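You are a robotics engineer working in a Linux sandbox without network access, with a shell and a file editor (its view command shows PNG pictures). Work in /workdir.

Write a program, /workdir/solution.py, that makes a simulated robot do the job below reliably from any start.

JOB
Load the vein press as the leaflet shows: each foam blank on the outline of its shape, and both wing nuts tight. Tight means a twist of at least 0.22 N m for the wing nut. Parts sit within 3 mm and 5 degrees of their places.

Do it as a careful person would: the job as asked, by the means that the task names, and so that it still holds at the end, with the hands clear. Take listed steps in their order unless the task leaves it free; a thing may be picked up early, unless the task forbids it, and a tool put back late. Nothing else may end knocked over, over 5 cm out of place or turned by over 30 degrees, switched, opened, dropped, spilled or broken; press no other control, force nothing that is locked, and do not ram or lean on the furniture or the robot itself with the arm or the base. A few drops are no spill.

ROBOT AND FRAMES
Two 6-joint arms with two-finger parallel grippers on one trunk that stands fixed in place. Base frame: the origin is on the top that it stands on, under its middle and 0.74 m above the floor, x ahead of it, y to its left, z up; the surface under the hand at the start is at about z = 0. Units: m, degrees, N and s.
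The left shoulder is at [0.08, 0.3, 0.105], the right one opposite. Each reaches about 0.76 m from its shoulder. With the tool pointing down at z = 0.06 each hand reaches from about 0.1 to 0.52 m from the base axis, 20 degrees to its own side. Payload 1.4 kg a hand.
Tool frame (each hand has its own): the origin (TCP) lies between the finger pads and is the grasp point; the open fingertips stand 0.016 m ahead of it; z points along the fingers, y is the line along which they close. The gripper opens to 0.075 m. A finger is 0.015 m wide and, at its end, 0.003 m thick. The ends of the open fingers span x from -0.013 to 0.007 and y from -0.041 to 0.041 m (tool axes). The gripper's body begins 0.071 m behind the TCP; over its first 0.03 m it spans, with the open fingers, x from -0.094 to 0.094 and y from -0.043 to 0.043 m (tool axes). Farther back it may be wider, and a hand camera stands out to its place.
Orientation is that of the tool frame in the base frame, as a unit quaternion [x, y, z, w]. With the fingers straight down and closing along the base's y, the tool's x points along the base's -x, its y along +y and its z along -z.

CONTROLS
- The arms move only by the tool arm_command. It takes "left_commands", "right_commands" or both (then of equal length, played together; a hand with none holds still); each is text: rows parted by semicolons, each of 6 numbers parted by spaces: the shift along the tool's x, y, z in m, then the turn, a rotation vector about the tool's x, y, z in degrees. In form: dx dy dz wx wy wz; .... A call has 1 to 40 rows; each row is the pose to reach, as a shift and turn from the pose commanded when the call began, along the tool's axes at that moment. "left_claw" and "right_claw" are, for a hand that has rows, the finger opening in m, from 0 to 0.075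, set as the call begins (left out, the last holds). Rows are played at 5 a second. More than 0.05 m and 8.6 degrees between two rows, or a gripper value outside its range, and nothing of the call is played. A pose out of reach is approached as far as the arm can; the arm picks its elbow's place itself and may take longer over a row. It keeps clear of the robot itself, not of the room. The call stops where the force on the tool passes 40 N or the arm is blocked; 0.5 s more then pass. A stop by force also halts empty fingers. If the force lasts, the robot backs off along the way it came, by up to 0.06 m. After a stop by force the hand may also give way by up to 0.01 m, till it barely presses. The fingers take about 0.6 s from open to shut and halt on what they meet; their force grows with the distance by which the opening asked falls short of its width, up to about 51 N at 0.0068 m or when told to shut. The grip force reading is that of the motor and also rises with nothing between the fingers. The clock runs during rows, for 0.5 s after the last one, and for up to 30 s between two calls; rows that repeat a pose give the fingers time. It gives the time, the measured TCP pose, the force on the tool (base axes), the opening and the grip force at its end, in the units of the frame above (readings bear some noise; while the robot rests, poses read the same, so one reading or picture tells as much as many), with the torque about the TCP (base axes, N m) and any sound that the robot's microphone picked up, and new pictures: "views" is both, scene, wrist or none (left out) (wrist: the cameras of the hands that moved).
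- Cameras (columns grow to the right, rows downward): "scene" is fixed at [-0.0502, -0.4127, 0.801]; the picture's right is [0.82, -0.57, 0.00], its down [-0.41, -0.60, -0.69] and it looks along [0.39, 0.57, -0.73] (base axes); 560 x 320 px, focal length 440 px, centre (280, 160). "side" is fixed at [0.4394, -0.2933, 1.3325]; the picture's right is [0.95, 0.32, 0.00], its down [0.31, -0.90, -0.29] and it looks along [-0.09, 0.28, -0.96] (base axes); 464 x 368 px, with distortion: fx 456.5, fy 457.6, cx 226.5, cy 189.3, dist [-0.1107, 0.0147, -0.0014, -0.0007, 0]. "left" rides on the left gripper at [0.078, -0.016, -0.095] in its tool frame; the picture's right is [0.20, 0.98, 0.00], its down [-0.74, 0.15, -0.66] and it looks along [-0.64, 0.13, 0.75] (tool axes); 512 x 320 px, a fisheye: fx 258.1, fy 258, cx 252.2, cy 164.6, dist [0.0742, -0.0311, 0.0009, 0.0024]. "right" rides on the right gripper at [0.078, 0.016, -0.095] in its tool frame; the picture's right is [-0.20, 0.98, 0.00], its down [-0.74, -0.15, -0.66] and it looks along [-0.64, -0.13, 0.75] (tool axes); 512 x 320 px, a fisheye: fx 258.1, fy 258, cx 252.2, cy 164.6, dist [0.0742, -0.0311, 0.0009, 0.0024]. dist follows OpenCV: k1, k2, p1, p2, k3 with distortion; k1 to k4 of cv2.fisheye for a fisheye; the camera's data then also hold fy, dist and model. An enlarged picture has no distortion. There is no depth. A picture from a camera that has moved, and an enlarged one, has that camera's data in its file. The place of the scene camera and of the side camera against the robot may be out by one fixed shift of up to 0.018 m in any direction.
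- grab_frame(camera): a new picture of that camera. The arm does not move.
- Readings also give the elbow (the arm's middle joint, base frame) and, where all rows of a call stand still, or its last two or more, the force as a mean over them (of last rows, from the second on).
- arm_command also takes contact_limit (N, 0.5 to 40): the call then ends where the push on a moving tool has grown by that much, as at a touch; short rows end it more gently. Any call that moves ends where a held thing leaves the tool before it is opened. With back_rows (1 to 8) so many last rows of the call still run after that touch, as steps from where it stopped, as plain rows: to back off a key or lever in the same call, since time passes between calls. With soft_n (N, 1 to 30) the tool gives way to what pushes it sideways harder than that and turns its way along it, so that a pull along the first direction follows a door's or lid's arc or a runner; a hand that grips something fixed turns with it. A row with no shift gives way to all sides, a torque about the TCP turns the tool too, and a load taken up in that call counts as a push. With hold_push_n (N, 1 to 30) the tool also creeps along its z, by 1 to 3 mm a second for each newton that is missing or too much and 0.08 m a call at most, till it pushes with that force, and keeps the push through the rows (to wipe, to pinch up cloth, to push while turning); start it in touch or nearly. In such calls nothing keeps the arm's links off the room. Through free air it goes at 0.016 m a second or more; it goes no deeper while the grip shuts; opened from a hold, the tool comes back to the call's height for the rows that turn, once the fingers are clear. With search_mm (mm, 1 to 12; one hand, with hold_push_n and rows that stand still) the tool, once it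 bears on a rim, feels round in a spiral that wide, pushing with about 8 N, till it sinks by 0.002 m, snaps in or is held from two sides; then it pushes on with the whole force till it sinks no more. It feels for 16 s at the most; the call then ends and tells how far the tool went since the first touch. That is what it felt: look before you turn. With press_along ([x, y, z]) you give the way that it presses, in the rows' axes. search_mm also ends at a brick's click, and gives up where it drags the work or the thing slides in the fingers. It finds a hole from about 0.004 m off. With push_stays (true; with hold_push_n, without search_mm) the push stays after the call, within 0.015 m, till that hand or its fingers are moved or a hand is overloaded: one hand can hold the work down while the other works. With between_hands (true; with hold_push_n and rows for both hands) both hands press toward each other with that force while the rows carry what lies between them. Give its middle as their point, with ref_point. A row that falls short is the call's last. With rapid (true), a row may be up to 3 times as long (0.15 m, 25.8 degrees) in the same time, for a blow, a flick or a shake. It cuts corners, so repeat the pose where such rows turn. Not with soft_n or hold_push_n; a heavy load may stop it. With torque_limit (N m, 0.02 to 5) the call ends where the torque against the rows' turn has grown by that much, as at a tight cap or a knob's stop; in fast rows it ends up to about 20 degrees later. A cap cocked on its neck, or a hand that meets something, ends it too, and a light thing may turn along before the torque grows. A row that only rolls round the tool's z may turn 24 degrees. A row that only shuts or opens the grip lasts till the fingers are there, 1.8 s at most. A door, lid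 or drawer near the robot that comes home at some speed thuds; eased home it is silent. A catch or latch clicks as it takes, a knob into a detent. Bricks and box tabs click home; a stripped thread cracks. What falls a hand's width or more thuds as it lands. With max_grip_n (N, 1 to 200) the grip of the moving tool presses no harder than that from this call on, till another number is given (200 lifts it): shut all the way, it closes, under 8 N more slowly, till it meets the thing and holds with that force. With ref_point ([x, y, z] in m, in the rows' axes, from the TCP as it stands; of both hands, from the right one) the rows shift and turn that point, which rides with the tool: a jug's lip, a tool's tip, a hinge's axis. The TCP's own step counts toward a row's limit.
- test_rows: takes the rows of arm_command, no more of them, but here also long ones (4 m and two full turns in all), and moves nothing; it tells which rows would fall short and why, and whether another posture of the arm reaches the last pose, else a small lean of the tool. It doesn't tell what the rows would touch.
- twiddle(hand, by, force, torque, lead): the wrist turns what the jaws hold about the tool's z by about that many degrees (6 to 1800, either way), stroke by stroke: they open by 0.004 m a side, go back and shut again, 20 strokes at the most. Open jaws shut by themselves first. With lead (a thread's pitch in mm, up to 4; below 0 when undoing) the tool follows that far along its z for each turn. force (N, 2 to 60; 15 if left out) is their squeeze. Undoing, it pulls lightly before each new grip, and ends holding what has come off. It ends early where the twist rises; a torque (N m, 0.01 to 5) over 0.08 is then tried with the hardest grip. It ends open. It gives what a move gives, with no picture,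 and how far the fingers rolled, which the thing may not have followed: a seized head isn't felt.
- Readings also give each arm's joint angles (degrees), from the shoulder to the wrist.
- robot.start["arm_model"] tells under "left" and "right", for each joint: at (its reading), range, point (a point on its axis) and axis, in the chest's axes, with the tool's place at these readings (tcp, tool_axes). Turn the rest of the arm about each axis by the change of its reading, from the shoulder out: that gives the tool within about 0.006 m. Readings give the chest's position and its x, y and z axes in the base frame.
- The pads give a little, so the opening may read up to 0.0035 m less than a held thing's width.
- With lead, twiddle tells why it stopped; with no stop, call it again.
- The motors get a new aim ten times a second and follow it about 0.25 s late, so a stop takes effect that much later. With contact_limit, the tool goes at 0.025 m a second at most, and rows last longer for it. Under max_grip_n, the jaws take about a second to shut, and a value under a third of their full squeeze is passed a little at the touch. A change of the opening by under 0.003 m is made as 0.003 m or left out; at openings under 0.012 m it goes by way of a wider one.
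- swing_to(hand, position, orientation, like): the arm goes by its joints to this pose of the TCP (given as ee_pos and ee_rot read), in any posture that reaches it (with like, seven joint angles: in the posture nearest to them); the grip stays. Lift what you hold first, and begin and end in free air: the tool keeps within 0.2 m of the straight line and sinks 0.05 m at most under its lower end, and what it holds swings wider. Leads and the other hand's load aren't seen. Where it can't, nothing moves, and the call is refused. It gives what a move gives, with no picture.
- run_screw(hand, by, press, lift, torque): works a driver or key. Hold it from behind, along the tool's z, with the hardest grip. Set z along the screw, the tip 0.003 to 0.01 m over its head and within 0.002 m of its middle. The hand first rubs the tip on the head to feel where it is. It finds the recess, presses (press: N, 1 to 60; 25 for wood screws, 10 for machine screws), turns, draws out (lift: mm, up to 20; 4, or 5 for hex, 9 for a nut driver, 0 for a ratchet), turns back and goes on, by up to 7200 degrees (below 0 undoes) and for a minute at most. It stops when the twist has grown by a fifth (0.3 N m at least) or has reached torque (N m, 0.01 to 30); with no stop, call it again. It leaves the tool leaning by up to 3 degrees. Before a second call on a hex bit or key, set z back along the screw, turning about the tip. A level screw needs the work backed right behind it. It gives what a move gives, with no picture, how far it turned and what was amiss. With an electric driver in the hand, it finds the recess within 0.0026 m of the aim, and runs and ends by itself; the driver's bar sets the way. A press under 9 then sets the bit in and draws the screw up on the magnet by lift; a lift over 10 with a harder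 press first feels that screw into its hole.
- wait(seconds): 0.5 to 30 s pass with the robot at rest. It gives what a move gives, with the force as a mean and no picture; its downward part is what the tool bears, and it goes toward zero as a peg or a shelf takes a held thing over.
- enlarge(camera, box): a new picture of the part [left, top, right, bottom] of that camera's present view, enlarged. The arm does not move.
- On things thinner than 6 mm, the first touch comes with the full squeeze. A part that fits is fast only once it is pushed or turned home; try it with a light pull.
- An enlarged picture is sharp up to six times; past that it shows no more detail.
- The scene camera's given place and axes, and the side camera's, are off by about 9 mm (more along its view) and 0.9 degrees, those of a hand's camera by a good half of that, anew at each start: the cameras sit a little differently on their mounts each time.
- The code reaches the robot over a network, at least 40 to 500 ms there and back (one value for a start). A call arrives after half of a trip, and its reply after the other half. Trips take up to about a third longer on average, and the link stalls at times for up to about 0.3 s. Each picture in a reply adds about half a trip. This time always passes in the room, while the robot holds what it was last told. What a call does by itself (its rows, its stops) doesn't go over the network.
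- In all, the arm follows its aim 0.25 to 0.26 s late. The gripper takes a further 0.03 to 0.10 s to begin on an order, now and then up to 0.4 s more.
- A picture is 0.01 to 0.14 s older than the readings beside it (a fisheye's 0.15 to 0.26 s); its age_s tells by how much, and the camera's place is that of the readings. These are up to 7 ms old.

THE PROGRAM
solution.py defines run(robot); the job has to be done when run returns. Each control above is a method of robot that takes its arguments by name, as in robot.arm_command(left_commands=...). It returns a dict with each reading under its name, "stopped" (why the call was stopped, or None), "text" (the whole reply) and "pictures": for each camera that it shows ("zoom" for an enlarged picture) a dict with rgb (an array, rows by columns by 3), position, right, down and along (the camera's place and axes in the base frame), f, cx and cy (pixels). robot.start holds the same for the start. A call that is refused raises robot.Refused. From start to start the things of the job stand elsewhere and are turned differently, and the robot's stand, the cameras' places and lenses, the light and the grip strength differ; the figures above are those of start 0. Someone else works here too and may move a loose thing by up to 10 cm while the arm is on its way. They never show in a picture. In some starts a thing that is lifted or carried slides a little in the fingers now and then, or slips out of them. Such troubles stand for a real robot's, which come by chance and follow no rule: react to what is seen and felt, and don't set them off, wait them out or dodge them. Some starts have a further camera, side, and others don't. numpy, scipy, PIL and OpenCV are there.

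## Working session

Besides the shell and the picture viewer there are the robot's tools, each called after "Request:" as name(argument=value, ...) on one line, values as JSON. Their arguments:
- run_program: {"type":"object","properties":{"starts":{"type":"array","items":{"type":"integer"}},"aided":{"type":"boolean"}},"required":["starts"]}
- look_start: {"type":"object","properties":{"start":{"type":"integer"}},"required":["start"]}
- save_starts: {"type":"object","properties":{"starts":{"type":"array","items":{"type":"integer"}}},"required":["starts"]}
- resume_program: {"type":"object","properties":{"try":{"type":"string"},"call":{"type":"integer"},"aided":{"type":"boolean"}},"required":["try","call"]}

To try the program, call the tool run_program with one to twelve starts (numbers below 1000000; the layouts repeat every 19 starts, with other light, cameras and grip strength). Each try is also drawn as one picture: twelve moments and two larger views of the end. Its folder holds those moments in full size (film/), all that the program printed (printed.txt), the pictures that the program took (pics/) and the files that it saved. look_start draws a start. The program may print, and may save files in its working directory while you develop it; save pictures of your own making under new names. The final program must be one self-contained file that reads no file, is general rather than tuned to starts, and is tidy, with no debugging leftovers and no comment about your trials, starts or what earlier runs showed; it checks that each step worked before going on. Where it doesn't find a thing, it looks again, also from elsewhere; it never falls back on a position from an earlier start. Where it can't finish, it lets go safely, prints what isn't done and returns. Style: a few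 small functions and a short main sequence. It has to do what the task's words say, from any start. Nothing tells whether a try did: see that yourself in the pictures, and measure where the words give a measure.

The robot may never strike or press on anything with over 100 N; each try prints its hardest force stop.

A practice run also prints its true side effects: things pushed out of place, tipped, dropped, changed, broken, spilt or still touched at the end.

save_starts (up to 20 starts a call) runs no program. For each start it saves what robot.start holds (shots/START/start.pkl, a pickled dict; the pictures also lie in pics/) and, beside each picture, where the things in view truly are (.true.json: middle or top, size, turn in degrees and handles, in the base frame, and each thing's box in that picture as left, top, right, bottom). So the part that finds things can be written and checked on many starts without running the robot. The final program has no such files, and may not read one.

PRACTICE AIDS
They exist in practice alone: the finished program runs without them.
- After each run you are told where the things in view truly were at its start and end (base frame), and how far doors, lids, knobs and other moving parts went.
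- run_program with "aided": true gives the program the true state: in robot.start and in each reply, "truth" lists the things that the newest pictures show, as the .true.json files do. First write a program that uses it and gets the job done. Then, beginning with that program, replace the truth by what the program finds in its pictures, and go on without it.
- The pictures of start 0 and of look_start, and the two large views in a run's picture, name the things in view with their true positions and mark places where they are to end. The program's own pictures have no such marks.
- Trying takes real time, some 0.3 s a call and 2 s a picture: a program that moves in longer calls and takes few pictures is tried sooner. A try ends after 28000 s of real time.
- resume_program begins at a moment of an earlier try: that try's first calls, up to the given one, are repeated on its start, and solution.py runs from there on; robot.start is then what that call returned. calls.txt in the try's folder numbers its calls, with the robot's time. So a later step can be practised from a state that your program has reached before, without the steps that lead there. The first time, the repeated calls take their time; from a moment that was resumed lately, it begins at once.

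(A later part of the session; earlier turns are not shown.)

```bash
cd /workdir && cat src/d_belief.py src/e_chain.py src/f_arm.py
```

```text
# ---------------------------------------------------------------- what is known, and how well

class Belief:
    """A Kalman filter over the poses of the things and the errors of the arms and their cameras."""

    SIZE = 160

    def __init__(self):
        self.spread = np.zeros((self.SIZE, self.SIZE))
        self.members, self.used = [], 0

    def enrol(self, member, count):
        self.members.append(member)
        self.used += count
        return slice(self.used - count, self.used)

    def forget(self, slot, spread):
        self.spread[slot, :] = self.spread[:, slot] = 0
        self.spread[slot, slot] = spread

    def between(self, frame, thing):
        """The thing's pose in the frame, and how the unknowns twist it."""
        T = thing.T
        return inv(frame.T) @ T, adjoint(inv(T)) @ (thing.jacobian() - frame.jacobian())

    def absorb(self, camera, thing, seen, matrix, vector):
        moved = np.zeros(self.SIZE)
        for _ in range(3):
            T, J = self.between(camera, thing)
            gain = self.spread @ J.T @ inv(np.eye(6) + matrix @ J @ self.spread @ J.T)
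            step = gain @ (vector - matrix @ (twist_of(inv(seen) @ T) - J @ moved)) - moved
            for member in self.members:
                member.correct(step[member.slot])
            moved += step
        self.spread -= gain @ matrix @ J @ self.spread
        self.spread = (self.spread + self.spread.T) / 2


class Thing:
    """Something with a pose of its own, in the room or in the frame of a parent that carries it."""

    def __init__(self, belief, name, shape=None, colour=None):
        self.belief, self.name, self.shape, self.colour = belief, name, shape, colour
        self.slot = belief.enrol(self, 6)
        self.parent, self.local, self.last, self.outline, self.keyed, self.tried = None, None, None, None, 0.0, []

    @property
    def T(self):
        return self.local if self.parent is None else self.parent.T @ self.local

    def put(self, T, degrees, mm, parent=None):
        """Takes the thing to be at T, give or take so much about and along the room's axes."""
        self.parent, self.local = parent, T if parent is None else inv(parent.T) @ T
        self.belief.forget(self.slot, self.doubt(degrees, mm))

    def doubt(self, degrees, mm):
        axes = np.kron(np.eye(2), self.T[:3, :3])
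        return axes.T * np.r_[np.broadcast_to(degrees, 3) * DEG, np.broadcast_to(mm, 3) * MM] ** 2 @ axes

    def loosen(self, degrees, mm):
        self.belief.spread[self.slot, self.slot] += self.doubt(degrees, mm)

    def jacobian(self):
        J = np.zeros((6, Belief.SIZE)) if self.parent is None else self.parent.jacobian()
        J[:, self.slot] = adjoint(self.T)
        return J

    def correct(self, step):
        if self.local is not None and step.any():
            self.local = self.local @ pose(step)


# ---------------------------------------------------------------- the arms

class Chain:
    """The joints of one arm: a turn, three parallel bends, a side bend and a roll."""

    def __init__(self, start, hand):
        model, joints = start["arm_model"][hand], [0, 1, 3, 4, 5, 6]
        lift = np.array([0, 0, start["chest position"][2]])
        at, self.range = np.radians(model["at"])[joints], np.radians(model["range"])[joints]
        points, axes = np.array(model["point"])[joints] + lift, np.array(model["axis"])[joints]
        wrist = points[4] + axes[4] * (axes[4] @ (points[5] - points[4]))
        self.side = 1 if hand == "left" else -1
        self.foot = np.r_[points[0, :2], points[1, 2]]
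        self.links = norm(np.diff([self.foot, *points[1:4], wrist], axis=0), axis=1)
        self.crook = math.acos((points[3, 2] - points[2, 2]) / self.links[2]) - at[1] - at[2]
        self.hand = shift(*np.array(model["tool_axes"]) @ (model["tcp"] + lift - wrist))

    def frames(self, q):
        """The frames of the six joints, and the tool's."""
        steps = (shift(*self.foot) @ turn("z", -self.side * q[0]),
                 shift(x=self.links[0]) @ turn("y", q[1]),
                 shift(z=self.links[1]) @ turn("y", q[2] + self.crook),
                 shift(z=self.links[2]) @ turn("y", q[3] - self.crook),
                 shift(z=self.links[3]) @ turn("x", self.side * (math.pi / 2 - q[4])),
                 turn("z", -self.side * q[5]), self.hand)
        return list(itertools.accumulate(steps, np.matmul))

    def tool(self, q):
        return self.frames(q)[-1]

    def twists(self, q):
        """How each joint moves the tool: turn and shift at the base's origin."""
        frames = np.array(self.frames(q)[:6])
        axes = frames[range(6), :3, [2, 1, 1, 1, 0, 2]] * np.array([-self.side, 1, 1, 1, -self.side, -self.side])[:, None]
        return np.c_[axes, np.cross(frames[:, :3, 3], axes)].T

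    def solve(self, T):
        """The joint angles for a tool pose, or None if it is too far."""
        x, y, z = T[:3, 3] - T[:3, :3] @ self.hand[:3, 3] - self.foot
        heading = math.atan2(y, x)
        R = turn("z", -heading) @ T
        pitch = (math.atan2(R[0, 2], R[2, 2]) + 1) % (2 * math.pi) - 1
        offset, upper, fore, wrist = self.links
        out, up = math.hypot(x, y) - offset - wrist * math.sin(pitch), z - wrist * math.cos(pitch)
        cosine = (out ** 2 + up ** 2 - upper ** 2 - fore ** 2) / (2 * upper * fore)
        if abs(cosine) > 1:
            return None
        elbow = math.acos(cosine)
        shoulder = math.atan2(out, up) - math.atan2(fore * math.sin(elbow), upper + fore * cosine)
        R = turn("y", -pitch) @ R
        return np.array([-self.side * heading, shoulder, elbow - self.crook, pitch - shoulder - elbow + self.crook,
                         math.pi / 2 - self.side * math.atan2(-R[1, 2], R[2, 2]),
                         -self.side * math.atan2(-R[0, 1], R[0, 0])])

    def cramped(self, q):
        """Whether the fingers or the camera come too near the upper arm."""
        if q[2] < 115 * DEG:
            return False
        frames = self.frames(q)
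        return UPPER_ARM.distance(carry(inv(frames[1]) @ frames[-1], HAND_ENDS)).min() < 0

    def leeway(self, q):
        return min((q - self.range[:, 0]).min(), (self.range[:, 1] - q).min())


class Trouble(Exception):
    """A step did not go as it should."""


class Stiff(Trouble):
    """A turn was stopped by its twist."""


class Slipped(Trouble):
    """What was held has left the fingers."""


class Arm:
    """One arm. Its joints read some degrees off; the belief holds a steady and a passing part of that."""

    PASSING = np.array([0.25, 0.2, 0.2, 0.3, 0.25, 0.25]) * DEG
    SHAKE = np.outer(np.r_[np.linspace(1.4, 0.42, 10) * (-1) ** np.arange(10), 0], [0.5, 1, -1, 1, 1, 1]) * DEG

    def __init__(self, robot, belief, hand):
        self.robot, self.belief, self.hand = robot, belief, hand
        self.chain, self.slot = Chain(robot.start, hand), belief.enrol(self, 12)
        belief.forget(self.slot, np.diag(np.r_[[2.5 * DEG] * 6, self.PASSING] ** 2))
        self.errors, self.sag, self.q, self.adrift, self.force = np.zeros(12), np.zeros(6), None, True, 200
        self.camera = Thing(belief, "camera")
        self.fingers = [Thing(belief, "finger", shape, BLACK) for shape in FINGERS]
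        self.read(robot.start)
        shot = robot.start["pictures"][hand]
        self.aim, self.wide = self.q, Picture(shot)
        mount = shift(*shot["position"])
        mount[:3, :3] = Rotation.from_matrix(np.array([shot["right"], shot["down"], shot["along"]]).T).as_matrix()
        self.camera.put(mount, 0, 0, self)
        belief.forget(self.camera.slot, np.diag(np.r_[[0.3 * DEG] * 3, 3 * MM, 3 * MM, 7 * MM] ** 2))

    @property
    def offsets(self):
        return self.errors[:6] + self.errors[6:]

    @property
    def T(self):
        return self.chain.tool(self.q + self.offsets)

    def jacobian(self):
        J = np.zeros((6, Belief.SIZE))
        J[:, self.slot] = np.tile(self.chain.twists(self.q + self.offsets), 2)
        return J

    def correct(self, step):
        self.errors += step

    def read(self, reply):
        self.reply = reply
        T = pose(np.r_[Rotation.from_quat(reply[self.hand + "_ee_rot"]).as_rotvec(), reply[self.hand + "_ee_pos"]])
        before, self.q = self.q, self.chain.solve(T)
        if self.q is None:
            self.q = np.radians(reply[self.hand + "_joint angles"])[[0, 1, 3, 4, 5, 6]]
        if before is not None:
            passing, kept = slice(self.slot.start + 6, self.slot.stop), math.exp(-norm(self.q - before) / (80 * DEG))
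            self.errors[6:] *= kept
            self.belief.spread[passing] *= kept
            self.belief.spread[:, passing] *= kept
            self.belief.spread[passing, passing] += np.diag(self.PASSING ** 2 * (1 - kept ** 2))
        self.opening = reply[self.hand + "_grip_width"]
        for side, thing in zip((1, -1), self.fingers):
            thing.put(self.T @ shift(y=side * self.opening / 2), 0.02, 0.05, self)
        return reply

    def hand_shapes(self):
        return [(f.shape, f.T) for f in self.fingers] + [(PALM, self.T)]

    def joints_for(self, T, leeway=3 * DEG):
        """The true joint angles for a tool pose, if the arm can be told to take them."""
        q = self.chain.solve(T)
        if q is None or self.chain.leeway(q - self.offsets) < leeway or self.chain.cramped(q - self.offsets):
            return None
        return q

    def tell(self, control, **arguments):
        try:
            return self.read(control(**arguments))
        except self.robot.Refused as why:
            raise Trouble(why) from None

    def play(self, aims, claw=None, **options):
        """Commands these joint angles in turn. Raises Trouble if the arm is stopped on the way."""
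        if claw is not None:
            options[self.hand + "_claw"] = float(claw)
        for first in range(0, len(aims), 40):
            origin, batch = inv(self.chain.tool(self.aim)), aims[first:first + 40]
            twists = [twist_of(origin @ self.chain.tool(q)) for q in batch]
            rows = ";".join(" ".join(f"{value:.6f}" for value in np.r_[t[3:], t[:3] / DEG]) for t in twists)
            reply = self.tell(self.robot.arm_command, **{self.hand + "_commands": rows}, **options)
            self.aim = batch[-1]
            if reply["stopped"] or any("out of reach" in key for key in reply):
                self.aim, self.adrift = self.q + self.sag, True
                why = reply["stopped"] or "out of reach"
                raise (Stiff if "torque grew" in why else Slipped if "left the tool" in why else Trouble)(why)
        return reply

    def aim_for(self, q):
        return np.clip(q - self.offsets + self.sag, *(self.chain.range + [1.6 * DEG, -1.6 * DEG]).T)

    def between(self, first, last, stride=35 * MM):
        """Even steps from one set of joint angles to another, short enough for rows."""
        tools = [self.chain.tool(q) for q in np.linspace(first, last, 9)]
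        steps = np.array([twist_of(inv(a) @ b) for a, b in zip(tools, tools[1:])])
        count = 8 * max(norm(steps[:, 3:], axis=1).max() / stride, norm(steps[:, :3], axis=1).max() / (7.5 * DEG))
        return list(np.linspace(first, last, int(count) + 2)[1:])

    def route(self, corners, stride=35 * MM, pause=0):
        """The aims that lead through these true joint angles."""
        aims = [self.aim]
        for q in corners:
            aims += self.between(aims[-1], self.aim_for(q), stride)
            aims += aims[-1:] * pause
        return aims[1:]

    def line(self, T, stride=10 * MM):
        """The aims that lead the tool straight to the pose T."""
        start = self.chain.tool(self.aim + self.offsets - self.sag)
        twist = twist_of(inv(start) @ T)
        count = int(max(norm(twist[3:]) / stride, norm(twist[:3]) / (7 * DEG))) + 1
        corners = [self.chain.solve(start @ pose(twist * (i + 1) / count)) for i in range(count)]
        if any(q is None for q in corners):
            raise Trouble("out of reach")
        return self.route(corners)

    def slide(self, T, stride=10 * MM, shake=1.0, **options):
        """Goes straight to T and works off the joints' friction there by a fading shake."""
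        aims = self.line(T, stride)
        return self.play(aims + (list(aims[-1] + shake * self.SHAKE) if shake else []), **options)

    def settle(self, T, within=0.7 * MM, **options):
        """Comes to rest at T in free air, learning how far the joints hang back."""
        trace = []
        for gain in (0.7, 0.7, 0.5, 0.4, 0.3, 0.3):
            self.slide(T, **options)
            self.sag += np.clip(gain * (self.aim - self.q - self.sag), -0.6 * DEG, 0.6 * DEG)
            trace.append(norm(self.T[:3, 3] - T[:3, 3]) / MM)
            if norm(self.T[:3, 3] - T[:3, 3]) < within:
                break
        say("      settle", within / MM, np.array(trace))

    def swing(self, q):
        """Goes by the robot's own planning, which also makes the command known again."""
        aim = self.aim_for(q)
        T = self.chain.tool(aim)
        self.tell(self.robot.swing_to, hand=self.hand, position=T[:3, 3].tolist(),
                  orientation=Rotation.from_matrix(T[:3, :3]).as_quat().tolist())
        self.aim, self.adrift = aim, False

    def grip(self, opening, force=200):
        aim, rest, self.force = self.aim, self.q, force
        try:
            self.play([aim] * 7, claw=opening, max_grip_n=force)
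        except Slipped:  # foam that gives way is taken for that, too
            self.aim = rest
            self.play([aim] * 5)

    def shoot(self, point=None, radius=None):
        """A picture from the hand's camera, enlarged round a point in the room if one is given."""
        if point is None:
            self.wide = picture = Picture(self.robot.grab_frame(camera=self.hand)["pictures"][self.hand], self.wide.tan)
            return picture
        local = carry(inv(self.camera.T), [point])
        half = np.clip(radius / norm(local) * self.wide.f[0], 45, 150)
        middle = np.clip(self.wide.project(local)[0], 20, self.wide.size - 20)
        extent = np.minimum(half, np.minimum(middle, self.wide.size - middle))
        box_ = np.r_[middle - extent, middle + extent].round().astype(int).tolist()
        picture = Picture(self.robot.enlarge(camera=self.hand, box=box_)["pictures"]["zoom"])
        picture.tan = self.wide.tan
        return picture
```

```bash
cd /workdir && cat src/g_scene.py
```

```text
# ---------------------------------------------------------------- finding and following the parts

def rests(shape):
    """The ways in which a part can lie on the flat."""
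    return (LYING, UPRIGHT, ON_WINGS) if shape is NUT else (UPRIGHT,)


def stencil(shape, T, cell):
    """The shape's footprint in the pose T as a kernel: positive within, negative round it."""
    reach = int(shape.radius / cell) + 6
    x, y = np.mgrid[-reach:reach + 1, -reach:reach + 1] * cell
    level = min(carry(T, shape.corners)[:, 2].max() / 2, 8.5 * MM)
    gap = shape.distance(carry(inv(T), np.c_[x.ravel(), y.ravel(), np.full(x.size, level)])).reshape(x.shape) / cell
    within, around = gap < 0, (gap > 1) & (gap < 4)
    return np.float32(within / within.sum() - around / around.sum()) / 2


def mismatch(T, spread, seen, matrix, vector):
    """Chi squared of a picture's evidence against what was believed."""
    pull = vector + matrix @ twist_of(inv(T) @ seen)
    return pull @ (np.linalg.pinv(matrix, 1e-10) - inv(inv(spread) + matrix)) @ pull


class Scene:
    """The board and the parts on it, as the hands' cameras show them."""

    def __init__(self, robot):
        self.belief = belief = Belief()
        self.arms = [Arm(robot, belief, hand) for hand in ("left", "right")]
        self.dice = np.random.default_rng(0)
        self.board = Thing(belief, "board", BOARD, TAN)
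        self.base = Thing(belief, "press base", BASE, SLATE)
        self.teal, self.blue = Thing(belief, "teal mould", MOULD, TEAL), Thing(belief, "blue mould", MOULD, BLUE)
        self.cream = Thing(belief, "cream mould", PALE_MOULD, CREAM)
        self.leaf, self.petal = Thing(belief, "leaf blank", LEAF, GREEN), Thing(belief, "petal blank", PETAL, RED)
        self.bar = Thing(belief, "clamp bar", BAR, SILVER)
        self.washers = [Thing(belief, "washer", WASHER, BLACK) for _ in POSTS]
        self.nuts = [Thing(belief, "wing nut", NUT, GOLD) for _ in POSTS]
        self.parts = [self.base, self.teal, self.blue, self.cream, self.bar, self.leaf, self.petal,
                      *self.washers, *self.nuts]

    def known(self):
        return [part for part in self.parts if part.local is not None]

    def on_board(self, points, beyond=0.0):
        return (np.abs(carry(inv(self.board.T), points)[..., :2]) < BOARD.corners.max(0)[:2] + beyond).all(-1)

    def ahead(self):
        """A frame on the board's far edge whose x points away from the robot, to where the leaflet stands."""
        across = self.board.T @ turn("z", -math.copysign(90 * DEG, self.board.T[0, 1]) + math.pi)
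        return across @ shift(x=BOARD.corners[:, 1].max())

    def pieces(self, thing):
        """What moves with the thing and shows where it is: for the base, all that has been put on its posts."""
        piece = lambda part, at: (part.outline or part.shape, STEEL if part is self.bar else part.colour, at)
        if thing is not self.base:
            return [piece(thing, UPRIGHT)]
        return [(PLATE, SLATE, UPRIGHT), (STUDS, STEEL, UPRIGHT)] + [
            piece(part, part.local) for part in self.known() if part.parent is thing and part.shape in (*SLABS, WASHER)]

    def hiders(self, arm, thing):
        camera = inv(arm.camera.T)
        hand = [] if thing in arm.fingers else arm.hand_shapes()
        return [(shape, camera @ T, 1.2 * MM) for shape, T in hand] + [
            (part.shape, camera @ part.T, 0.3 * MM) for part in self.known()
            if part is not thing and thing not in arm.fingers and not self.twins(part, thing)
            and (part.parent is not thing or part.shape is NUT)]

    def twins(self, one, other):
        """Whether the two are loose parts that look alike."""
        return one.colour is other.colour and one.parent is not self.base

    def level(self, points, but=None):
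        """The height of what lies under the points: the table, the board, a blank's stand or the press."""
        layers = [(BOARD, self.board.T, BOARD_TOP), (STANDS, self.ahead(), STAND_TOP)]
        if self.base.local is not None and but is not self.base:
            layers += [(PLATE, self.base.T, self.base.T[2, 3] + 12 * MM)] + [
                (part.shape, part.T, part.T[2, 3] + 14 * MM) for part in self.known()
                if part.parent is self.base and part.shape in SLABS and part is not but]
        heights = np.zeros(len(points))
        for shape, T, top in layers:
            within = shape.distance(carry(inv(T), points) * [1, 1, 0] + [0, 0, shape.middle[2]]) < 0
            heights[within] = np.maximum(heights[within], top)
        return heights

    def lay(self, thing, T):
        """Takes a loose part to rest near the pose T: flat on what is under it, unless it lies across an edge."""
        rest = min(rests(thing.shape), key=lambda rest: abs(rest[2, 2] - T[2, 2]))
        middle = carry(T, thing.shape.middle)
        around = carry(T, thing.shape.corners) - middle
        core, whole = self.level(middle + 0.15 * around, thing), self.level(middle + around, thing)
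        if core.min() < whole.max():
            return thing.put(shift(z=max(0, -(middle + around)[:, 2].min())) @ T, (6, 6, 30), (100, 100, 4))
        if rest is not UPRIGHT:
            T = T @ turn("z", math.pi * (T[2, 1] < 0))
            rest = rest @ turn("z", math.atan2(T[2, 0], T[2, 1]))
        flat = T @ inv(rest)
        thing.put(shift(*flat[:2, 3], core.min()) @ turn("z", heading(flat)) @ rest, (0.15, 0.15, 30), (100, 100, 0.3))
        if rest is not UPRIGHT:
            self.belief.spread[thing.slot, thing.slot] += np.diag(np.r_[2 * DEG, 0, 12 * DEG, 0, 0.5 * MM, 0] ** 2)

    def track(self, arm, picture, thing, guess=None, enough=0.6):
        """Corrects the belief by the thing's edges in the picture. Gives how well they fit, None if out of sight."""
        T, J = self.belief.between(arm.camera, thing)
        spread = J @ self.belief.spread @ J.T + 1e-12 * np.eye(6)
        widest = np.diag([3 * DEG] * 3 + [8 * MM] * 3) ** 2
        wider = inv(inv(3 * spread + np.diag([0.4 * DEG] * 3 + [0.8 * MM] * 3) ** 2) + inv(widest))
        fit = fit_shape(picture, self.pieces(thing), T if guess is None else guess, wider, self.hiders(arm, thing))
        if fit is None:
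            return None
        if self.holes(arm, picture, thing, fit[0]) < 0:
            return 0.0
        if fit[3] > enough:
            self.take_in(arm, thing, *fit[:3])
            if thing.shape in KEYED and thing.parent is None and len(self.pieces(thing)) < 3:
                self.orient(arm, picture, thing)
        return fit[3]

    def take_in(self, arm, thing, seen, matrix, vector):
        """Weighs a fit against the belief. If they disagree, the thing has been pushed or the fit counts for less."""
        def surprise(weight=1.0):
            T, J = self.belief.between(arm.camera, thing)
            return mismatch(T, J @ self.belief.spread @ J.T + 1e-12 * np.eye(6), seen, weight * matrix, weight * vector)

        if surprise() > 40:
            moved = twist_of(inv(thing.T) @ arm.camera.T @ seen).reshape(2, 3) @ thing.T[:3, :3].T
            thing.loosen(*moved / [[DEG], [MM]] * ([(0, 0, 1), (1, 1, 0)] if thing.parent is None else 1))
        weight = next((weight for weight in (1, 0.3, 0.1, 0.03) if surprise(weight) < 40), 0.01)
        self.belief.absorb(arm.camera, thing, seen, weight * matrix, weight * vector)

    def mark(self, arm, picture, thing, T, x, y):
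        """How much a spot on a slab's top differs from what lies round it; None if it is out of sight."""
        points = carry(T, prism(np.r_[ring(1.5, 4, x, y), ring(7.5, 12, x, y)], 12.5 if thing is self.base else 14.5) * MM)
        if not picture.shows(points).all() or any(shape.hides(inv(place)[:3, 3], carry(inv(place), points), grow).any()
                                                  for shape, place, grow in self.hiders(arm, thing)):
            return None
        rgb = picture.at(picture.project(points)[None])[0]
        return norm(np.log(rgb[:4].mean(0) + 4) - np.log(np.median(rgb[4:], 0) + 4))

    def holes(self, arm, picture, thing, T):
        """For a loose slab at T from the camera: how many of its post holes show, or -1 if one is missing."""
        if thing.shape not in SLABS or thing.parent is self.base:
            return 1
        marks = [mark for mark in (self.mark(arm, picture, thing, T, x, 0) for x in POSTS) if mark is not None]
        return len(marks) if min(marks, default=1) > 0.15 else -1

    def orient(self, arm, picture, thing):
        """Turns a mould or the base end for end if its key shows at the other end."""
        marks = [self.mark(arm, picture, thing, inv(arm.camera.T) @ thing.T, *sign * np.array(KEY)) for sign in (1, -1)]
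        here, there = [0.3 if mark is None else min(mark, 0.6) for mark in marks]
        thing.keyed += here - there
        if thing.keyed < 0:
            signs = np.array([-1, -1, 1] * 2)
            self.belief.spread[thing.slot] *= signs[:, None]
            self.belief.spread[:, thing.slot] *= signs
            thing.local, thing.keyed = thing.local @ turn("z", math.pi), -thing.keyed

    def colour_map(self, shots, thing, points):
        """For points in the room: up to 1 where the pictures show the thing's colour, -1 where not, 0 where unseen."""
        total, count = np.zeros((2, len(points)), np.float32)
        for arm, reply, picture in shots:
            arm.read(reply)
            local = carry(inv(arm.camera.T), points)
            seen = picture.shows(local) & (norm(local, axis=1) < 2.2 * arm.camera.T[2, 3])
            for shape, T in arm.hand_shapes():
                seen[seen] = ~shape.hides(carry(inv(T), arm.camera.T[:3, 3]), carry(inv(T), points[seen]), 2 * MM)
            rgb = picture.at(picture.project(local).reshape(200, -1, 2)).reshape(-1, 3)
            total += seen * (2 * picture.likeness(rgb, thing.colour) - 1)
            count += seen
        return total / np.maximum(count, 1)

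    def candidates(self, shots, thing, raised=0.0, most=3):
        """Places and headings at which the thing's footprint suits the colours on the table, the best first."""
        cell = max(1.5 * MM, thing.shape.radius / 25)
        x, y = np.meshgrid(np.arange(0.05, 0.62, cell), np.arange(200 * int(1.3 / cell / 200 + 1)) * cell - 0.55,
                           indexing="ij")
        points = np.c_[x.ravel(), y.ravel(), np.zeros(x.size)]
        if thing is not self.board:
            points[:, 2] = BOARD_TOP if thing.shape.radius > 0.08 else self.level(points, thing)
        colours = self.colour_map(shots, thing, points + [0, 0, min(thing.shape.corners[:, 2].max(), 12 * MM) + raised])
        if thing is not self.board:
            colours *= self.on_board(points, 0.17) & (carry(inv(self.ahead()), points)[:, 0] < 0.015)
        colours, scores, poses = colours.reshape(x.shape), [], []
        for angle in np.arange(0, 360, 360 if thing.shape is WASHER else 20 if thing.shape is NUT else 8) * DEG:
            for rest in rests(thing.shape)[:2]:
                kernel = stencil(thing.shape, turn("z", angle) @ rest, cell)
                poses.append(turn("z", angle))
                scores.append(cv2.filter2D(colours, -1, kernel, borderType=cv2.BORDER_CONSTANT).ravel())
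        best, free, found = np.argmax(scores, 0), np.max(scores, 0), []
        while free.max() > 0.35 and len(found) < most:
            at = free.argmax()
            found.append(shift(*points[at]) @ poses[best[at]])
            free[norm((points - points[at])[:, :2], axis=1) < thing.shape.radius] = 0
        return found

    def spot(self, shot, thing):
        """Searches a picture for a loose part. Tells whether it is there."""
        arm, _, picture = shot
        fits, camera = [], inv(arm.camera.T)
        yaws = range(0, 360, 45) if thing.shape is NUT else (0, 180) if thing.shape in BLANKS else (0,)
        for T, yaw, rest in itertools.product(self.candidates([shot], thing), yaws, rests(thing.shape)):
            fits.append(self.fit(arm, picture, thing, camera @ T @ turn("z", yaw * DEG) @ rest, (3, 3, 6), 6, whole=True))
        quality, seen = max((fit for fit in fits if not self.doubled(arm, thing, fit[1])), key=lambda fit: fit[0], default=(0, None))
        if quality < 0.6:
            return False
        if thing.local is not None and thing.shape in (BASE, *SLABS):
            T, J = self.belief.between(arm.camera, thing)
            seen = seen @ turn("z", math.pi * (seen[:3, 0] @ T[:3, 0] < 0))
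            off = twist_of(inv(T) @ seen)
            if off @ inv(J @ self.belief.spread @ J.T + np.diag([2 * DEG] * 3 + [3 * MM] * 3) ** 2) @ off < 16:
                return (self.track(arm, picture, thing, seen) or 0) > 0.6
        self.lay(thing, arm.camera.T @ seen)
        thing.keyed = 0
        if (self.track(arm, picture, thing, seen) or 0) <= 0.6:
            thing.local = None
        return thing.local is not None

    def spot_press(self, shot):
        """Searches a picture for the press by the colour of its top, taking it to have turned the shorter way."""
        arm, _, picture = shot
        top = max([self.base] + [part for part in self.known() if part.parent is self.base and part.shape in SLABS
                                 and part is not self.bar], key=lambda part: part.T[2, 3])
        guesses = [self.base.T] + [T @ turn("z", math.pi * (T[:3, 0] @ self.base.T[:3, 0] < 0))
                                   for T in self.candidates([shot], top, top.T[2, 3] - BOARD_TOP)]
        fits = [self.fit(arm, picture, self.base, inv(arm.camera.T) @ T, (1, 1, 4), 5) for T in guesses]
        quality, seen = max(fits, key=lambda fit: fit[0])
        if quality > 0.6:
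            self.lay(self.base, arm.camera.T @ seen)
        return quality > 0.6 and (self.track(arm, picture, self.base, seen) or 0) > 0.6

    def fit(self, arm, picture, thing, guess, degrees, mm, whole=False):
        """How well the thing fits the picture near a guess, and where; the belief stays as it is."""
        spread = np.diag(np.r_[np.broadcast_to(degrees, 3) * DEG, [mm * MM] * 3] ** 2)
        fit = fit_shape(picture, self.pieces(thing), guess, spread, self.hiders(arm, thing))
        if fit is None or self.holes(arm, picture, thing, fit[0]) < whole:
            return 0.0, guess
        return fit[3] * (self.share_seen(arm, picture, thing, fit[0]) if whole else 1), fit[0]

    def share_seen(self, arm, picture, thing, T):
        """How much of the thing's outline the picture shows, with the thing at T from the camera."""
        eye, edges = inv(T)[:3, 3], thing.shape.edges
        front = np.einsum("nkj,nj->nk", edges[:, 2:], eye - edges[:, 0]) > 0
        whole = edges[front[:, 0] != front[:, 1]]
        whole = whole[~thing.shape.hides(eye, whole[:, 0], -0.1 * MM)]
        shown, outline = visible_edges(picture, thing.shape, T, self.hiders(arm, thing))
        return norm(shown[outline, 1], axis=1).sum() / norm(whole[:, 1], axis=1).sum()

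    def take_stock(self, shots):
        """Finds the board and the parts in pictures from afar, and with them the arms' errors."""
        for parts in ([self.base], [self.board, *self.parts[1:]]):
            boards = self.candidates(shots, self.board, most=1)
            if not boards:
                raise Trouble("the board is not in sight")
            self.board.put(boards[0], (0.1, 0.1, 4), (20, 20, 0.3))
            for part, shot in itertools.product(parts, shots):
                self.review(shot, [part])

    def review(self, shot, parts):
        arm, reply, picture = shot
        arm.read(reply)
        for part in parts:
            if part is not self.board and (part.local is None or self.unsure(arm, part) > 10 * MM):
                self.spot(shot, part)
            elif self.track(arm, picture, part) and self.doubled(arm, part, inv(arm.camera.T) @ part.T):
                part.local = None

    def doubled(self, arm, thing, T):
        """Whether what shows at T from the camera is rather another part of the same kind."""
        sight = unit(carry(T, thing.shape.middle))
        return any(norm(np.cross(sight, carry(inv(arm.camera.T) @ twin.T, twin.shape.middle))) < 14 * MM
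                   for twin in self.known() if twin is not thing and twin.colour is thing.colour)

    def unsure(self, arm, thing):
        J = self.belief.between(arm.camera, thing)[1][3:]
        return math.sqrt(np.trace(J @ self.belief.spread @ J.T))
```

```bash
cd /workdir && cat src/h_move.py src/i_hold.py
```

```text
# ---------------------------------------------------------------- getting about

def gap(one, T, other, place):
    """How far two shapes are apart, at the least."""
    T = inv(place) @ T
    apart = other.distance(carry(T, [one.middle]))[0] - one.radius
    if apart > 30 * MM:
        return apart
    return min(other.distance(carry(T, one.cloud)).min(), one.distance(carry(inv(T), other.cloud)).min())


def clear(shapes, T, obstacles, margin):
    return all(gap(shape, T @ at, *obstacle) > margin for shape, at in shapes for obstacle in obstacles)


def hand(opening):
    return [(FINGERS[0], shift(y=opening / 2)), (FINGERS[1], shift(y=-opening / 2)), (PALM, UPRIGHT), (WRIST, UPRIGHT)]


def ground(scene):
    """What the fingertips may touch: the table, the board and what has been put on the posts."""
    return [(TABLE, UPRIGHT), (BOARD, scene.board.T), (BASE, scene.base.T)] + [
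        (part.shape, part.T) for part in scene.known() if part.parent is scene.base]


def trunk(scene):
    return [(MAST, UPRIGHT)] + [(SHOULDER, shift(*arm.chain.foot[:2])) for arm in scene.arms]


def clutter(scene, but=None):
    """What has to be given a berth."""
    return trunk(scene) + [(BACKDROP, scene.ahead()), (STANDS, scene.ahead())] + [
        (part.shape, part.T) for part in scene.known() if part.parent is None and part not in (but, scene.base)]


def obstacles(scene):
    if scene.base.local is None:
        return trunk(scene) + [(UNSEEN, UPRIGHT)]
    return ground(scene) + clutter(scene)


def load(scene, arm):
    return [(part.shape, part.local) for part in scene.known() if part.parent is arm]


def parked(arm):
    side = arm.chain.side
    return arm.chain.solve(shift(0.26, side * 0.38, 0.2) @ turn("z", side * 25 * DEG) @ DOWN @ turn("y", -25 * DEG))


def search(free, here, goal, scatter):
    """Joint angles that lead from here to the goal by free legs: two random trees are grown until they meet."""
    trees = [[here]], [[goal]]
    for count in range(1200):
        grown, other = trees[count % 2], trees[1 - count % 2]
        aim = scatter(grown[0][0], count)
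        path = min(grown, key=lambda path: norm(path[-1] - aim))
        if free(path[-1], aim):
            grown.append(path + [aim])
            link = min(other, key=lambda path: norm(path[-1] - aim))
            if free(aim, link[-1]):
                return (grown[-1] + link[::-1])[::-1 if count % 2 else 1][1:]
    raise Trouble("no free way")


def drive(scene, arm, goal, opening=None):
    """Takes the arm to these joint angles, over the top of whatever is in the way."""
    if arm.adrift:
        arm.swing(arm.q + arm.offsets)
    here, others = arm.q + arm.offsets, obstacles(scene)
    shapes = hand(max(arm.opening, opening or 0)) + load(scene, arm)
    low, high = (arm.chain.range + arm.offsets[:, None] + [3 * DEG, -3 * DEG]).T
    room = [min(gap(shape, arm.chain.tool(q) @ at, *other) for shape, at in shapes for other in others) for q in (here, goal)]
    if room[1] < 2 * MM:
        raise Trouble("no room for the hand")

    def margin(q):
        return min(25 * MM, *(np.minimum(room, 12 * MM) - 2 * MM + 0.04 * norm([q - here, q - goal], axis=1)))

    def free(first, last):
        return all(clear(shapes, arm.chain.tool(q), others, margin(q)) for q in arm.between(first, last, 15 * MM)[::-1])

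    def scatter(q, count):
        lift = np.array([0, -0.7, -0.5, 0.3, 0, 0]) * (4, 8, 13, 18)[count // 2 % 4] * min(1 + count / 100, 3)
        return np.clip(q + (lift + scene.dice.normal(0, min(count / 8, norm(lift) / 2), 6)) * DEG, low, high)

    aims = arm.route([goal] if free(here, goal) else search(free, here, goal, scatter), 45 * MM)
    arm.play(aims + aims[-1:] * 2, claw=opening)


def travel(scene, arm, T, opening=None):
    """Takes the tool to the pose T, with the other arm out of the way."""
    goal = arm.joints_for(T, 2 * DEG)
    if goal is None:
        raise Trouble("out of reach")
    for other in scene.arms:
        if other is not arm:
            park(scene, other)
    drive(scene, arm, goal, opening)


def park(scene, arm):
    if norm(arm.q + arm.offsets - parked(arm)) > 15 * DEG:
        drive(scene, arm, parked(arm))


def retreat(scene, arm):
    """Lifts the hand till it is clear of everything, or as far as it goes."""
    shapes, others, T = hand(arm.opening) + load(scene, arm), obstacles(scene), arm.T
    for _ in range(12):
        if clear(shapes, T, others, 12 * MM) or arm.joints_for(shift(z=10 * MM) @ T, 1.6 * DEG) is None:
            break
        T = shift(z=10 * MM) @ T
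    if T[2, 3] > arm.T[2, 3]:
        arm.slide(T, shake=0)


def vantage(scene, arm, point, distance):
    """A tool pose from which the camera looks steeply down on the point, or None."""
    mount, others, options = inv(arm.camera.local), obstacles(scene), []
    for yaw, pitch, roll in scene.dice.uniform((-180, -35, -35), (180, 35, 35), (1000, 3)) * DEG:
        sight = shift(*point) @ turn("z", yaw) @ DOWN @ turn("x", pitch) @ turn("y", roll)
        T = sight @ shift(z=-distance * scene.dice.uniform(0.9, 1.1)) @ turn("x", -19 * DEG) @ mount
        if arm.joints_for(T, 7 * DEG) is not None and T[1, 3] * arm.chain.side > -0.12:
            options.append((math.hypot(pitch, roll) + scene.dice.uniform(0, 15 * DEG), T))
    options.sort(key=lambda option: option[0])
    return next((T for _, T in options if clear(hand(0.075) + load(scene, arm), T, others, 30 * MM)), None)


def glance(scene, arm, point, distance, opening=None):
    """Takes a wide picture of the point from a good place. Gives it as a shot, or None if there is no such place."""
    T = vantage(scene, arm, point, distance)
    if T is None:
        return None
    travel(scene, arm, T, opening)
    return arm, arm.reply, arm.shoot()


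def measure_fingers(scene, arm):
    """Finds how the camera sits on the hand, from the fingers at two openings."""
    for opening in (0.075, 0.045):
        arm.grip(opening)
        picture = arm.shoot(carry(arm.T, [0, 0, 0]), 0.055)
        for thing in arm.fingers:
            scene.track(arm, picture, thing)


def survey(scene):
    """Looks the table over with both hands."""
    shots = []
    for arm in scene.arms:
        arm.swing(parked(arm))
    for arm, ys in zip(scene.arms[::-1], ((-0.25, -0.13, -0.01, 0.11), (0.0, 0.11, 0.22, 0.33, 0.44))):
        for count, y in enumerate(ys):
            shots.append(glance(scene, arm, (0.29 + 0.08 * (count % 2), y, 0), 0.35, 0.0))
            if count == 1:
                measure_fingers(scene, arm)
    replies = [arm.reply for arm in scene.arms]
    scene.take_stock([shot for shot in shots if shot])
    for arm, reply in zip(scene.arms, replies):
        arm.read(reply)


def views(scene, near, distance=0.32):
    """Shots from one place after another: first of the point, if there is one, then of the whole table."""
    places = carry(scene.ahead(), [(x, y, 0) for x in (-0.07, -0.3) for y in (0, 0.15, -0.15, 0.3, -0.3)])
    for point in ([] if near is None else 2 * [near * [1, 1, 0]]) + 2 * list(places):
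        for arm in scene.arms if point[1] > -0.03 else scene.arms[::-1]:
            with suppress(Trouble):
                shot = glance(scene, arm, point, distance, None if load(scene, arm) else 0.0)
                if shot:
                    yield shot
                    break


def find(scene, part):
    """Looks for a part whose place is not known, beginning where it was last seen."""
    for shot in views(scene, part.last) if part.local is None else ():
        scene.review(shot, [other for other in scene.parts if other.local is None])
        if part.local is not None:
            break
    if part.local is None:
        raise Trouble("the %s is not to be found" % part.name)


def find_press(scene, arm):
    """Looks for the press, with all that is on it, after it was not found in its place."""
    for shot in views(scene, scene.base.T[:3, 3]):
        if scene.spot_press(shot):
            return
    raise Trouble("the press is not to be found")


def look(scene, arm, thing, wide=True, also=()):
    """Measures the thing anew from where the hand is, and others in the same pictures. Tells whether it was there."""
    fits, long = [], thing.shape.radius > 0.08
    if wide:
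        fits.append(scene.track(arm, arm.shoot(), thing))
        for other in [scene.board] + scene.known():
            if other.parent is None and other is not thing:
                scene.track(arm, arm.wide, other)
    for x in POSTS if long else (0,):
        point = carry(thing.T, [x * MM, 0, (70 * MM if thing is scene.base else thing.shape.middle[2])])
        if arm.wide.shows(carry(inv(arm.camera.T), [point]), -110)[0]:
            picture = arm.shoot(point, 0.045 if long else thing.shape.radius + 8 * MM)
            fits.append(scene.track(arm, picture, thing))
            for other in also:
                scene.track(arm, picture, other)
    fits = [fit for fit in fits if fit is not None]
    return bool(fits) and np.median(fits) > 0.45 and max(fits) > 0.6


# ---------------------------------------------------------------- how to take a part, and where to

SLACK = 16 * MM
Hold = namedtuple("Hold", "cost arm tool width rest slack", defaults=[SLACK])
Goal = namedtuple("Goal", "anchor local")

PAD = np.array([1.5, 0, 12]) * MM
SLAB_GRIP = (0, 15, -15, 30, -30), (3,), (0,), (0, -10, 10, -20, 20, -30, -40)
BLANK_GRIP = (-4.5, 0), (0, 10, -10), (0, -10, 10, -20, 20, -30)
GRIPS = {  # the width, then choices of the place along the part, the fingertips' height, the hand's turn and its lean
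    MOULD: (56, *SLAB_GRIP), PALE_MOULD: (56, *SLAB_GRIP), BAR: (32, *SLAB_GRIP),
    LEAF: (44, (-7,), *BLANK_GRIP), PETAL: (48, (14,), *BLANK_GRIP),
    WASHER: (22, (0,), (2,), range(0, 180, 20), (0, -15, 15, -30)),
    NUT: (17, (0,), (3,), (0,), (-15, -25, -5))}


def pinch(lean):
    """The tool with its pads on the origin, leaning by that many degrees, the camera's side up."""
    return DOWN @ turn("y", lean * DEG) @ shift(*-PAD)


def opening_for(width, slack=SLACK):
    return min(width + slack, 0.075)


def by_cost(holds):
    return sorted(holds, key=lambda hold: hold.cost - 0.2 * hold.arm.chain.side)


def upright_holds(scene, part):
    width, *choices = GRIPS[part.shape]
    holds = []
    for x, height, yaw, lean, flip in itertools.product(*choices, (0, 180)):
        if height == 0 and lean > 0:
            continue
        tips = carry(pinch(lean), FINGERS[0].corners)[:, 2].min()
        tool = shift(x * MM, 0, height * MM - tips) @ turn("z", (yaw + flip) * DEG) @ pinch(lean)
        cost = (abs(x - choices[0][0]) / 15 + (height - choices[1][0]) * 0.6 + abs(lean - choices[3][0]) / 10
                + abs(yaw) / 5 * (part.shape in BLANKS))
        rest, slack = shift(z=max(0, -height * MM)), SLACK if height else 7 * MM
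        holds += [Hold(cost, arm, tool, width * MM, rest, slack) for arm in scene.arms]
    return by_cost(holds)


def stance(part):
    """The pose that holds refer to: the part's own, but a lying nut is taken as level, with a share of its roll."""
    T = part.T
    if T[2, 2] > 0.7:
        return T
    roll = math.atan2(T[2, 0], T[2, 1])
    T = T @ turn("z", 0.3 * math.sin(roll) * math.copysign(1, T[2, 1]) - roll)
    pitch = 30 * DEG * math.copysign(T[2, 2] < -0.26, -T[2, 1])
    return T @ shift(*NUT.middle) @ turn("x", pitch) @ shift(*-NUT.middle)


def grounded(shape, T, level):
    return shift(z=level - carry(T, shape.corners)[:, 2].min()) @ T


def wing_holds(scene, leans):
    """Holds on the wing tips of a lying nut, each with the pose, as upright as may be, in which it can set it down."""
    holds = []
    for lean in leans:
        tool = turn("z", math.copysign(90 * DEG, lean)) @ pinch(lean)
        tip = min(carry(tool, FINGERS[0].corners), key=lambda corner: corner[1])
        tool = shift(0, -8.5 * MM - tip[1], 19 * MM - tip[2]) @ tool
        tilt = abs(lean - np.clip(lean, -51, 38))
        holds += [Hold(tilt / 6, arm, tool, 43 * MM, grounded(NUT, turn("x", tilt * DEG), 0)) for arm in scene.arms]
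    return by_cost(holds)


def carrying_holds(scene):
    """Holds that move a lying nut as it lies: on both ends of its hub, or from above on its wing tips."""
    ends = [Hold(abs(lean + 15) / 15, arm, shift(0, 4.5 * MM, 6.5 * MM) @ turn("x", -90 * DEG) @ turn("z", yaw * DEG)
                 @ pinch(lean), 13 * MM, None) for arm, yaw, lean in itertools.product(scene.arms, (0, 180), (-15, 0, -30, 15, 30, -42))]
    return [hold._replace(rest=LYING) for hold in by_cost(ends) + wing_holds(scene, (90, -90, 75, -75))]


def headroom(scene, goal):
    """How far above its place the part has to start: over the posts, or a little way up."""
    if goal.anchor is scene.board:
        return HOVER
    return POST_TOP - (inv(scene.base.T) @ goal.anchor.T @ goal.local)[2, 3] + 20 * MM


def can(scene, part, T, hold, rise=HOVER, slack=SLACK):
    """Whether the hand can have the part at T in this hold, and above it."""
    tool, shapes = T @ hold.tool, hand(opening_for(hold.width, slack))
    if any(hold.arm.joints_for(shift(z=z) @ tool, 4 * DEG) is None for z in (0, rise)):
        return False
    below = [(shape, at) for shape, at in ground(scene) if shape is not part.shape or norm(at - part.T) > 0]
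    around = clutter(scene, part)
    give = 0.7 * MM + (T[2, 2] < 0.7) * (MM + 35 * MM * abs(tool[2, 1]))
    return (clear(shapes[:2] + hand(hold.width)[:2], tool, below, -give)
            and clear(shapes[:2], tool, around, min(2.5 * MM, slack / 2 - 3 * MM))
            and clear(shapes[2:], tool, below + [(part.shape, T)], 7 * MM)
            and clear(shapes[2:], tool, around, min(14 * MM, slack + 2 * MM)))


def possible(scene, part, holds):
    """Those holds in which the part can be taken where it lies; in a tight spot the fingers open less."""
    tries = lambda hold: sum(old.arm is hold.arm and np.allclose(old.tool, hold.tool) for old in part.tried)
    for slack in (SLACK, 9 * MM, 6 * MM, 4 * MM):
        found = [hold for hold in holds if can(scene, part, stance(part), hold, HOVER, slack)]
        if found:
            return by_cost(hold._replace(cost=hold.cost + 0.8 * tries(hold), slack=min(slack, hold.slack)) for hold in found)
    return []


def can_end(scene, part, goal, hold):
    """Whether the hand can put the part at its goal in this hold, and give a nut its first turn there."""
    place = goal.anchor.T @ goal.local @ hold.rest
    turns = np.linspace(0, -FIRST_TURN, 8) if part.shape is NUT else ()
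    return (all(hold.arm.joints_for(place @ turn("z", angle) @ hold.tool, 6 * DEG) is not None for angle in turns)
            and can(scene, part, place, hold, headroom(scene, goal)))


def free_places(scene, part):
    """Bare places on the board, the roomiest and nearest to the robot's middle first."""
    ahead, others, places = scene.ahead(), clutter(scene, part) + ground(scene)[2:], []
    for x, y in itertools.product(np.arange(-0.27, -0.03, 0.02), np.arange(-0.29, 0.3, 0.02)):
        point = carry(ahead, [(x, y, BOARD_TOP + 4 * MM)])
        room = min(shape.distance(carry(inv(T), point))[0] for shape, T in others)
        if room > 0.03 and norm(point[0, :2] - carry(part.T, part.shape.middle)[:2]) > 12 * MM:
            places.append((norm(point[0, :2] - [0.26, 0]) - 2 * min(room, 0.06), point[0]))
    for _, point in sorted(places, key=lambda place: place[0]):
        for yaw in range(0, 360, 30):
            T = shift(*point[:2], BOARD_TOP) @ turn("z", yaw * DEG)
            if scene.on_board(carry(T, part.shape.corners), -8 * MM).all() and clear([(part.shape, UPRIGHT)], T, others, 12 * MM):
                yield T


def surely(scene, part, T, hold):
    """Whether the hand can have the part in this hold at T and all round it."""
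    return all(can(scene, part, shift(*aside) @ T, hold) for aside in ring(12 * MM, 4))


def relay(scene, part, firsts, lasts):
    """One of the first holds, and a bare place to go to with it where the part then allows one of the last, if any."""
    if not firsts or lasts == []:
        return None
    lasts = lasts and [hold for hold in lasts if part.shape is NUT or not hold.rest[2, 3]]
    for count, places in zip((3, 12, 60), itertools.tee(free_places(scene, part), 3)):
        for place in places:
            if lasts is None or any(surely(scene, part, settled(place @ firsts[0].rest), hold) for hold in lasts[:count]):
                for hold in firsts[:min(count, 20)]:
                    if surely(scene, part, place @ hold.rest, hold):
                        return hold, Goal(scene.board, inv(scene.board.T) @ place @ hold.rest)
    return None


def settled(T):
    """The pose in which a part comes to rest that is let go on the board at T."""
    return T if T[2, 2] < 0.7 else shift(*T[:2, 3], BOARD_TOP) @ turn("z", heading(T))


def plan(scene, part, goals):
    """A hold on the part and where to take it: to one of the goals, or to a place where it can be taken better."""
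    here = lambda holds: possible(scene, part, holds)
    holds = upright_holds(scene, part)
    lasts = [hold for hold in holds if any(can_end(scene, part, goal, hold) for goal in goals)]
    if part.T[2, 2] < 0.7:
        righting = wing_holds(scene, (48, 54, 60, -60, -66, -72))
        firsts = here(righting)
        way = (relay(scene, part, firsts, lasts) or relay(scene, part, firsts, holds) or
               relay(scene, part, here(carrying_holds(scene)), righting))
    else:
        way = next(((hold, goal) for hold in here(lasts) for goal in goals if can_end(scene, part, goal, hold)),
                   None) or relay(scene, part, here(holds), lasts)
    if way is None:
        raise Trouble("no way to take the " + part.name)
    return way


def as_held(scene, part, hold, goal):
    """The goal; on the board, it is made to suit how the part truly sits in the planned hold."""
    if goal.anchor is not scene.board:
        return goal
    return Goal(scene.board, grounded(part.shape, goal.local @ hold.tool @ part.local, BOARD_TOP))


def replan(scene, part, goals):
    """Where to take a part as it now sits in the hand: to one of the goals, or else to any bare place."""
    arm, tool = part.parent, inv(part.local)
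    tips = min(carry(tool @ at, shape.corners)[:, 2].min() for shape, at in hand(arm.opening)[:2])
    hold = Hold(0, arm, tool, arm.opening, shift(z=max(0, -tips)))
    way = next(((hold, goal) for goal in goals if can_end(scene, part, goal, hold)), None)
    if way is None:
        rests = [grounded(NUT, turn("x", tilt * DEG), 0) for tilt in (0, 15, 25)] if part.shape is NUT else []
        lying = [shift(z=MM) @ LYING @ turn("z", heading(tool @ turn("y", 90 * DEG)) - 90 * DEG)] * (part.shape is NUT)
        way = relay(scene, part, [hold._replace(rest=rest) for rest in [hold.rest, *rests, *lying]], None)
    if way is None:
        raise Trouble("no place for the " + part.name)
    return as_held(scene, part, *way)
```

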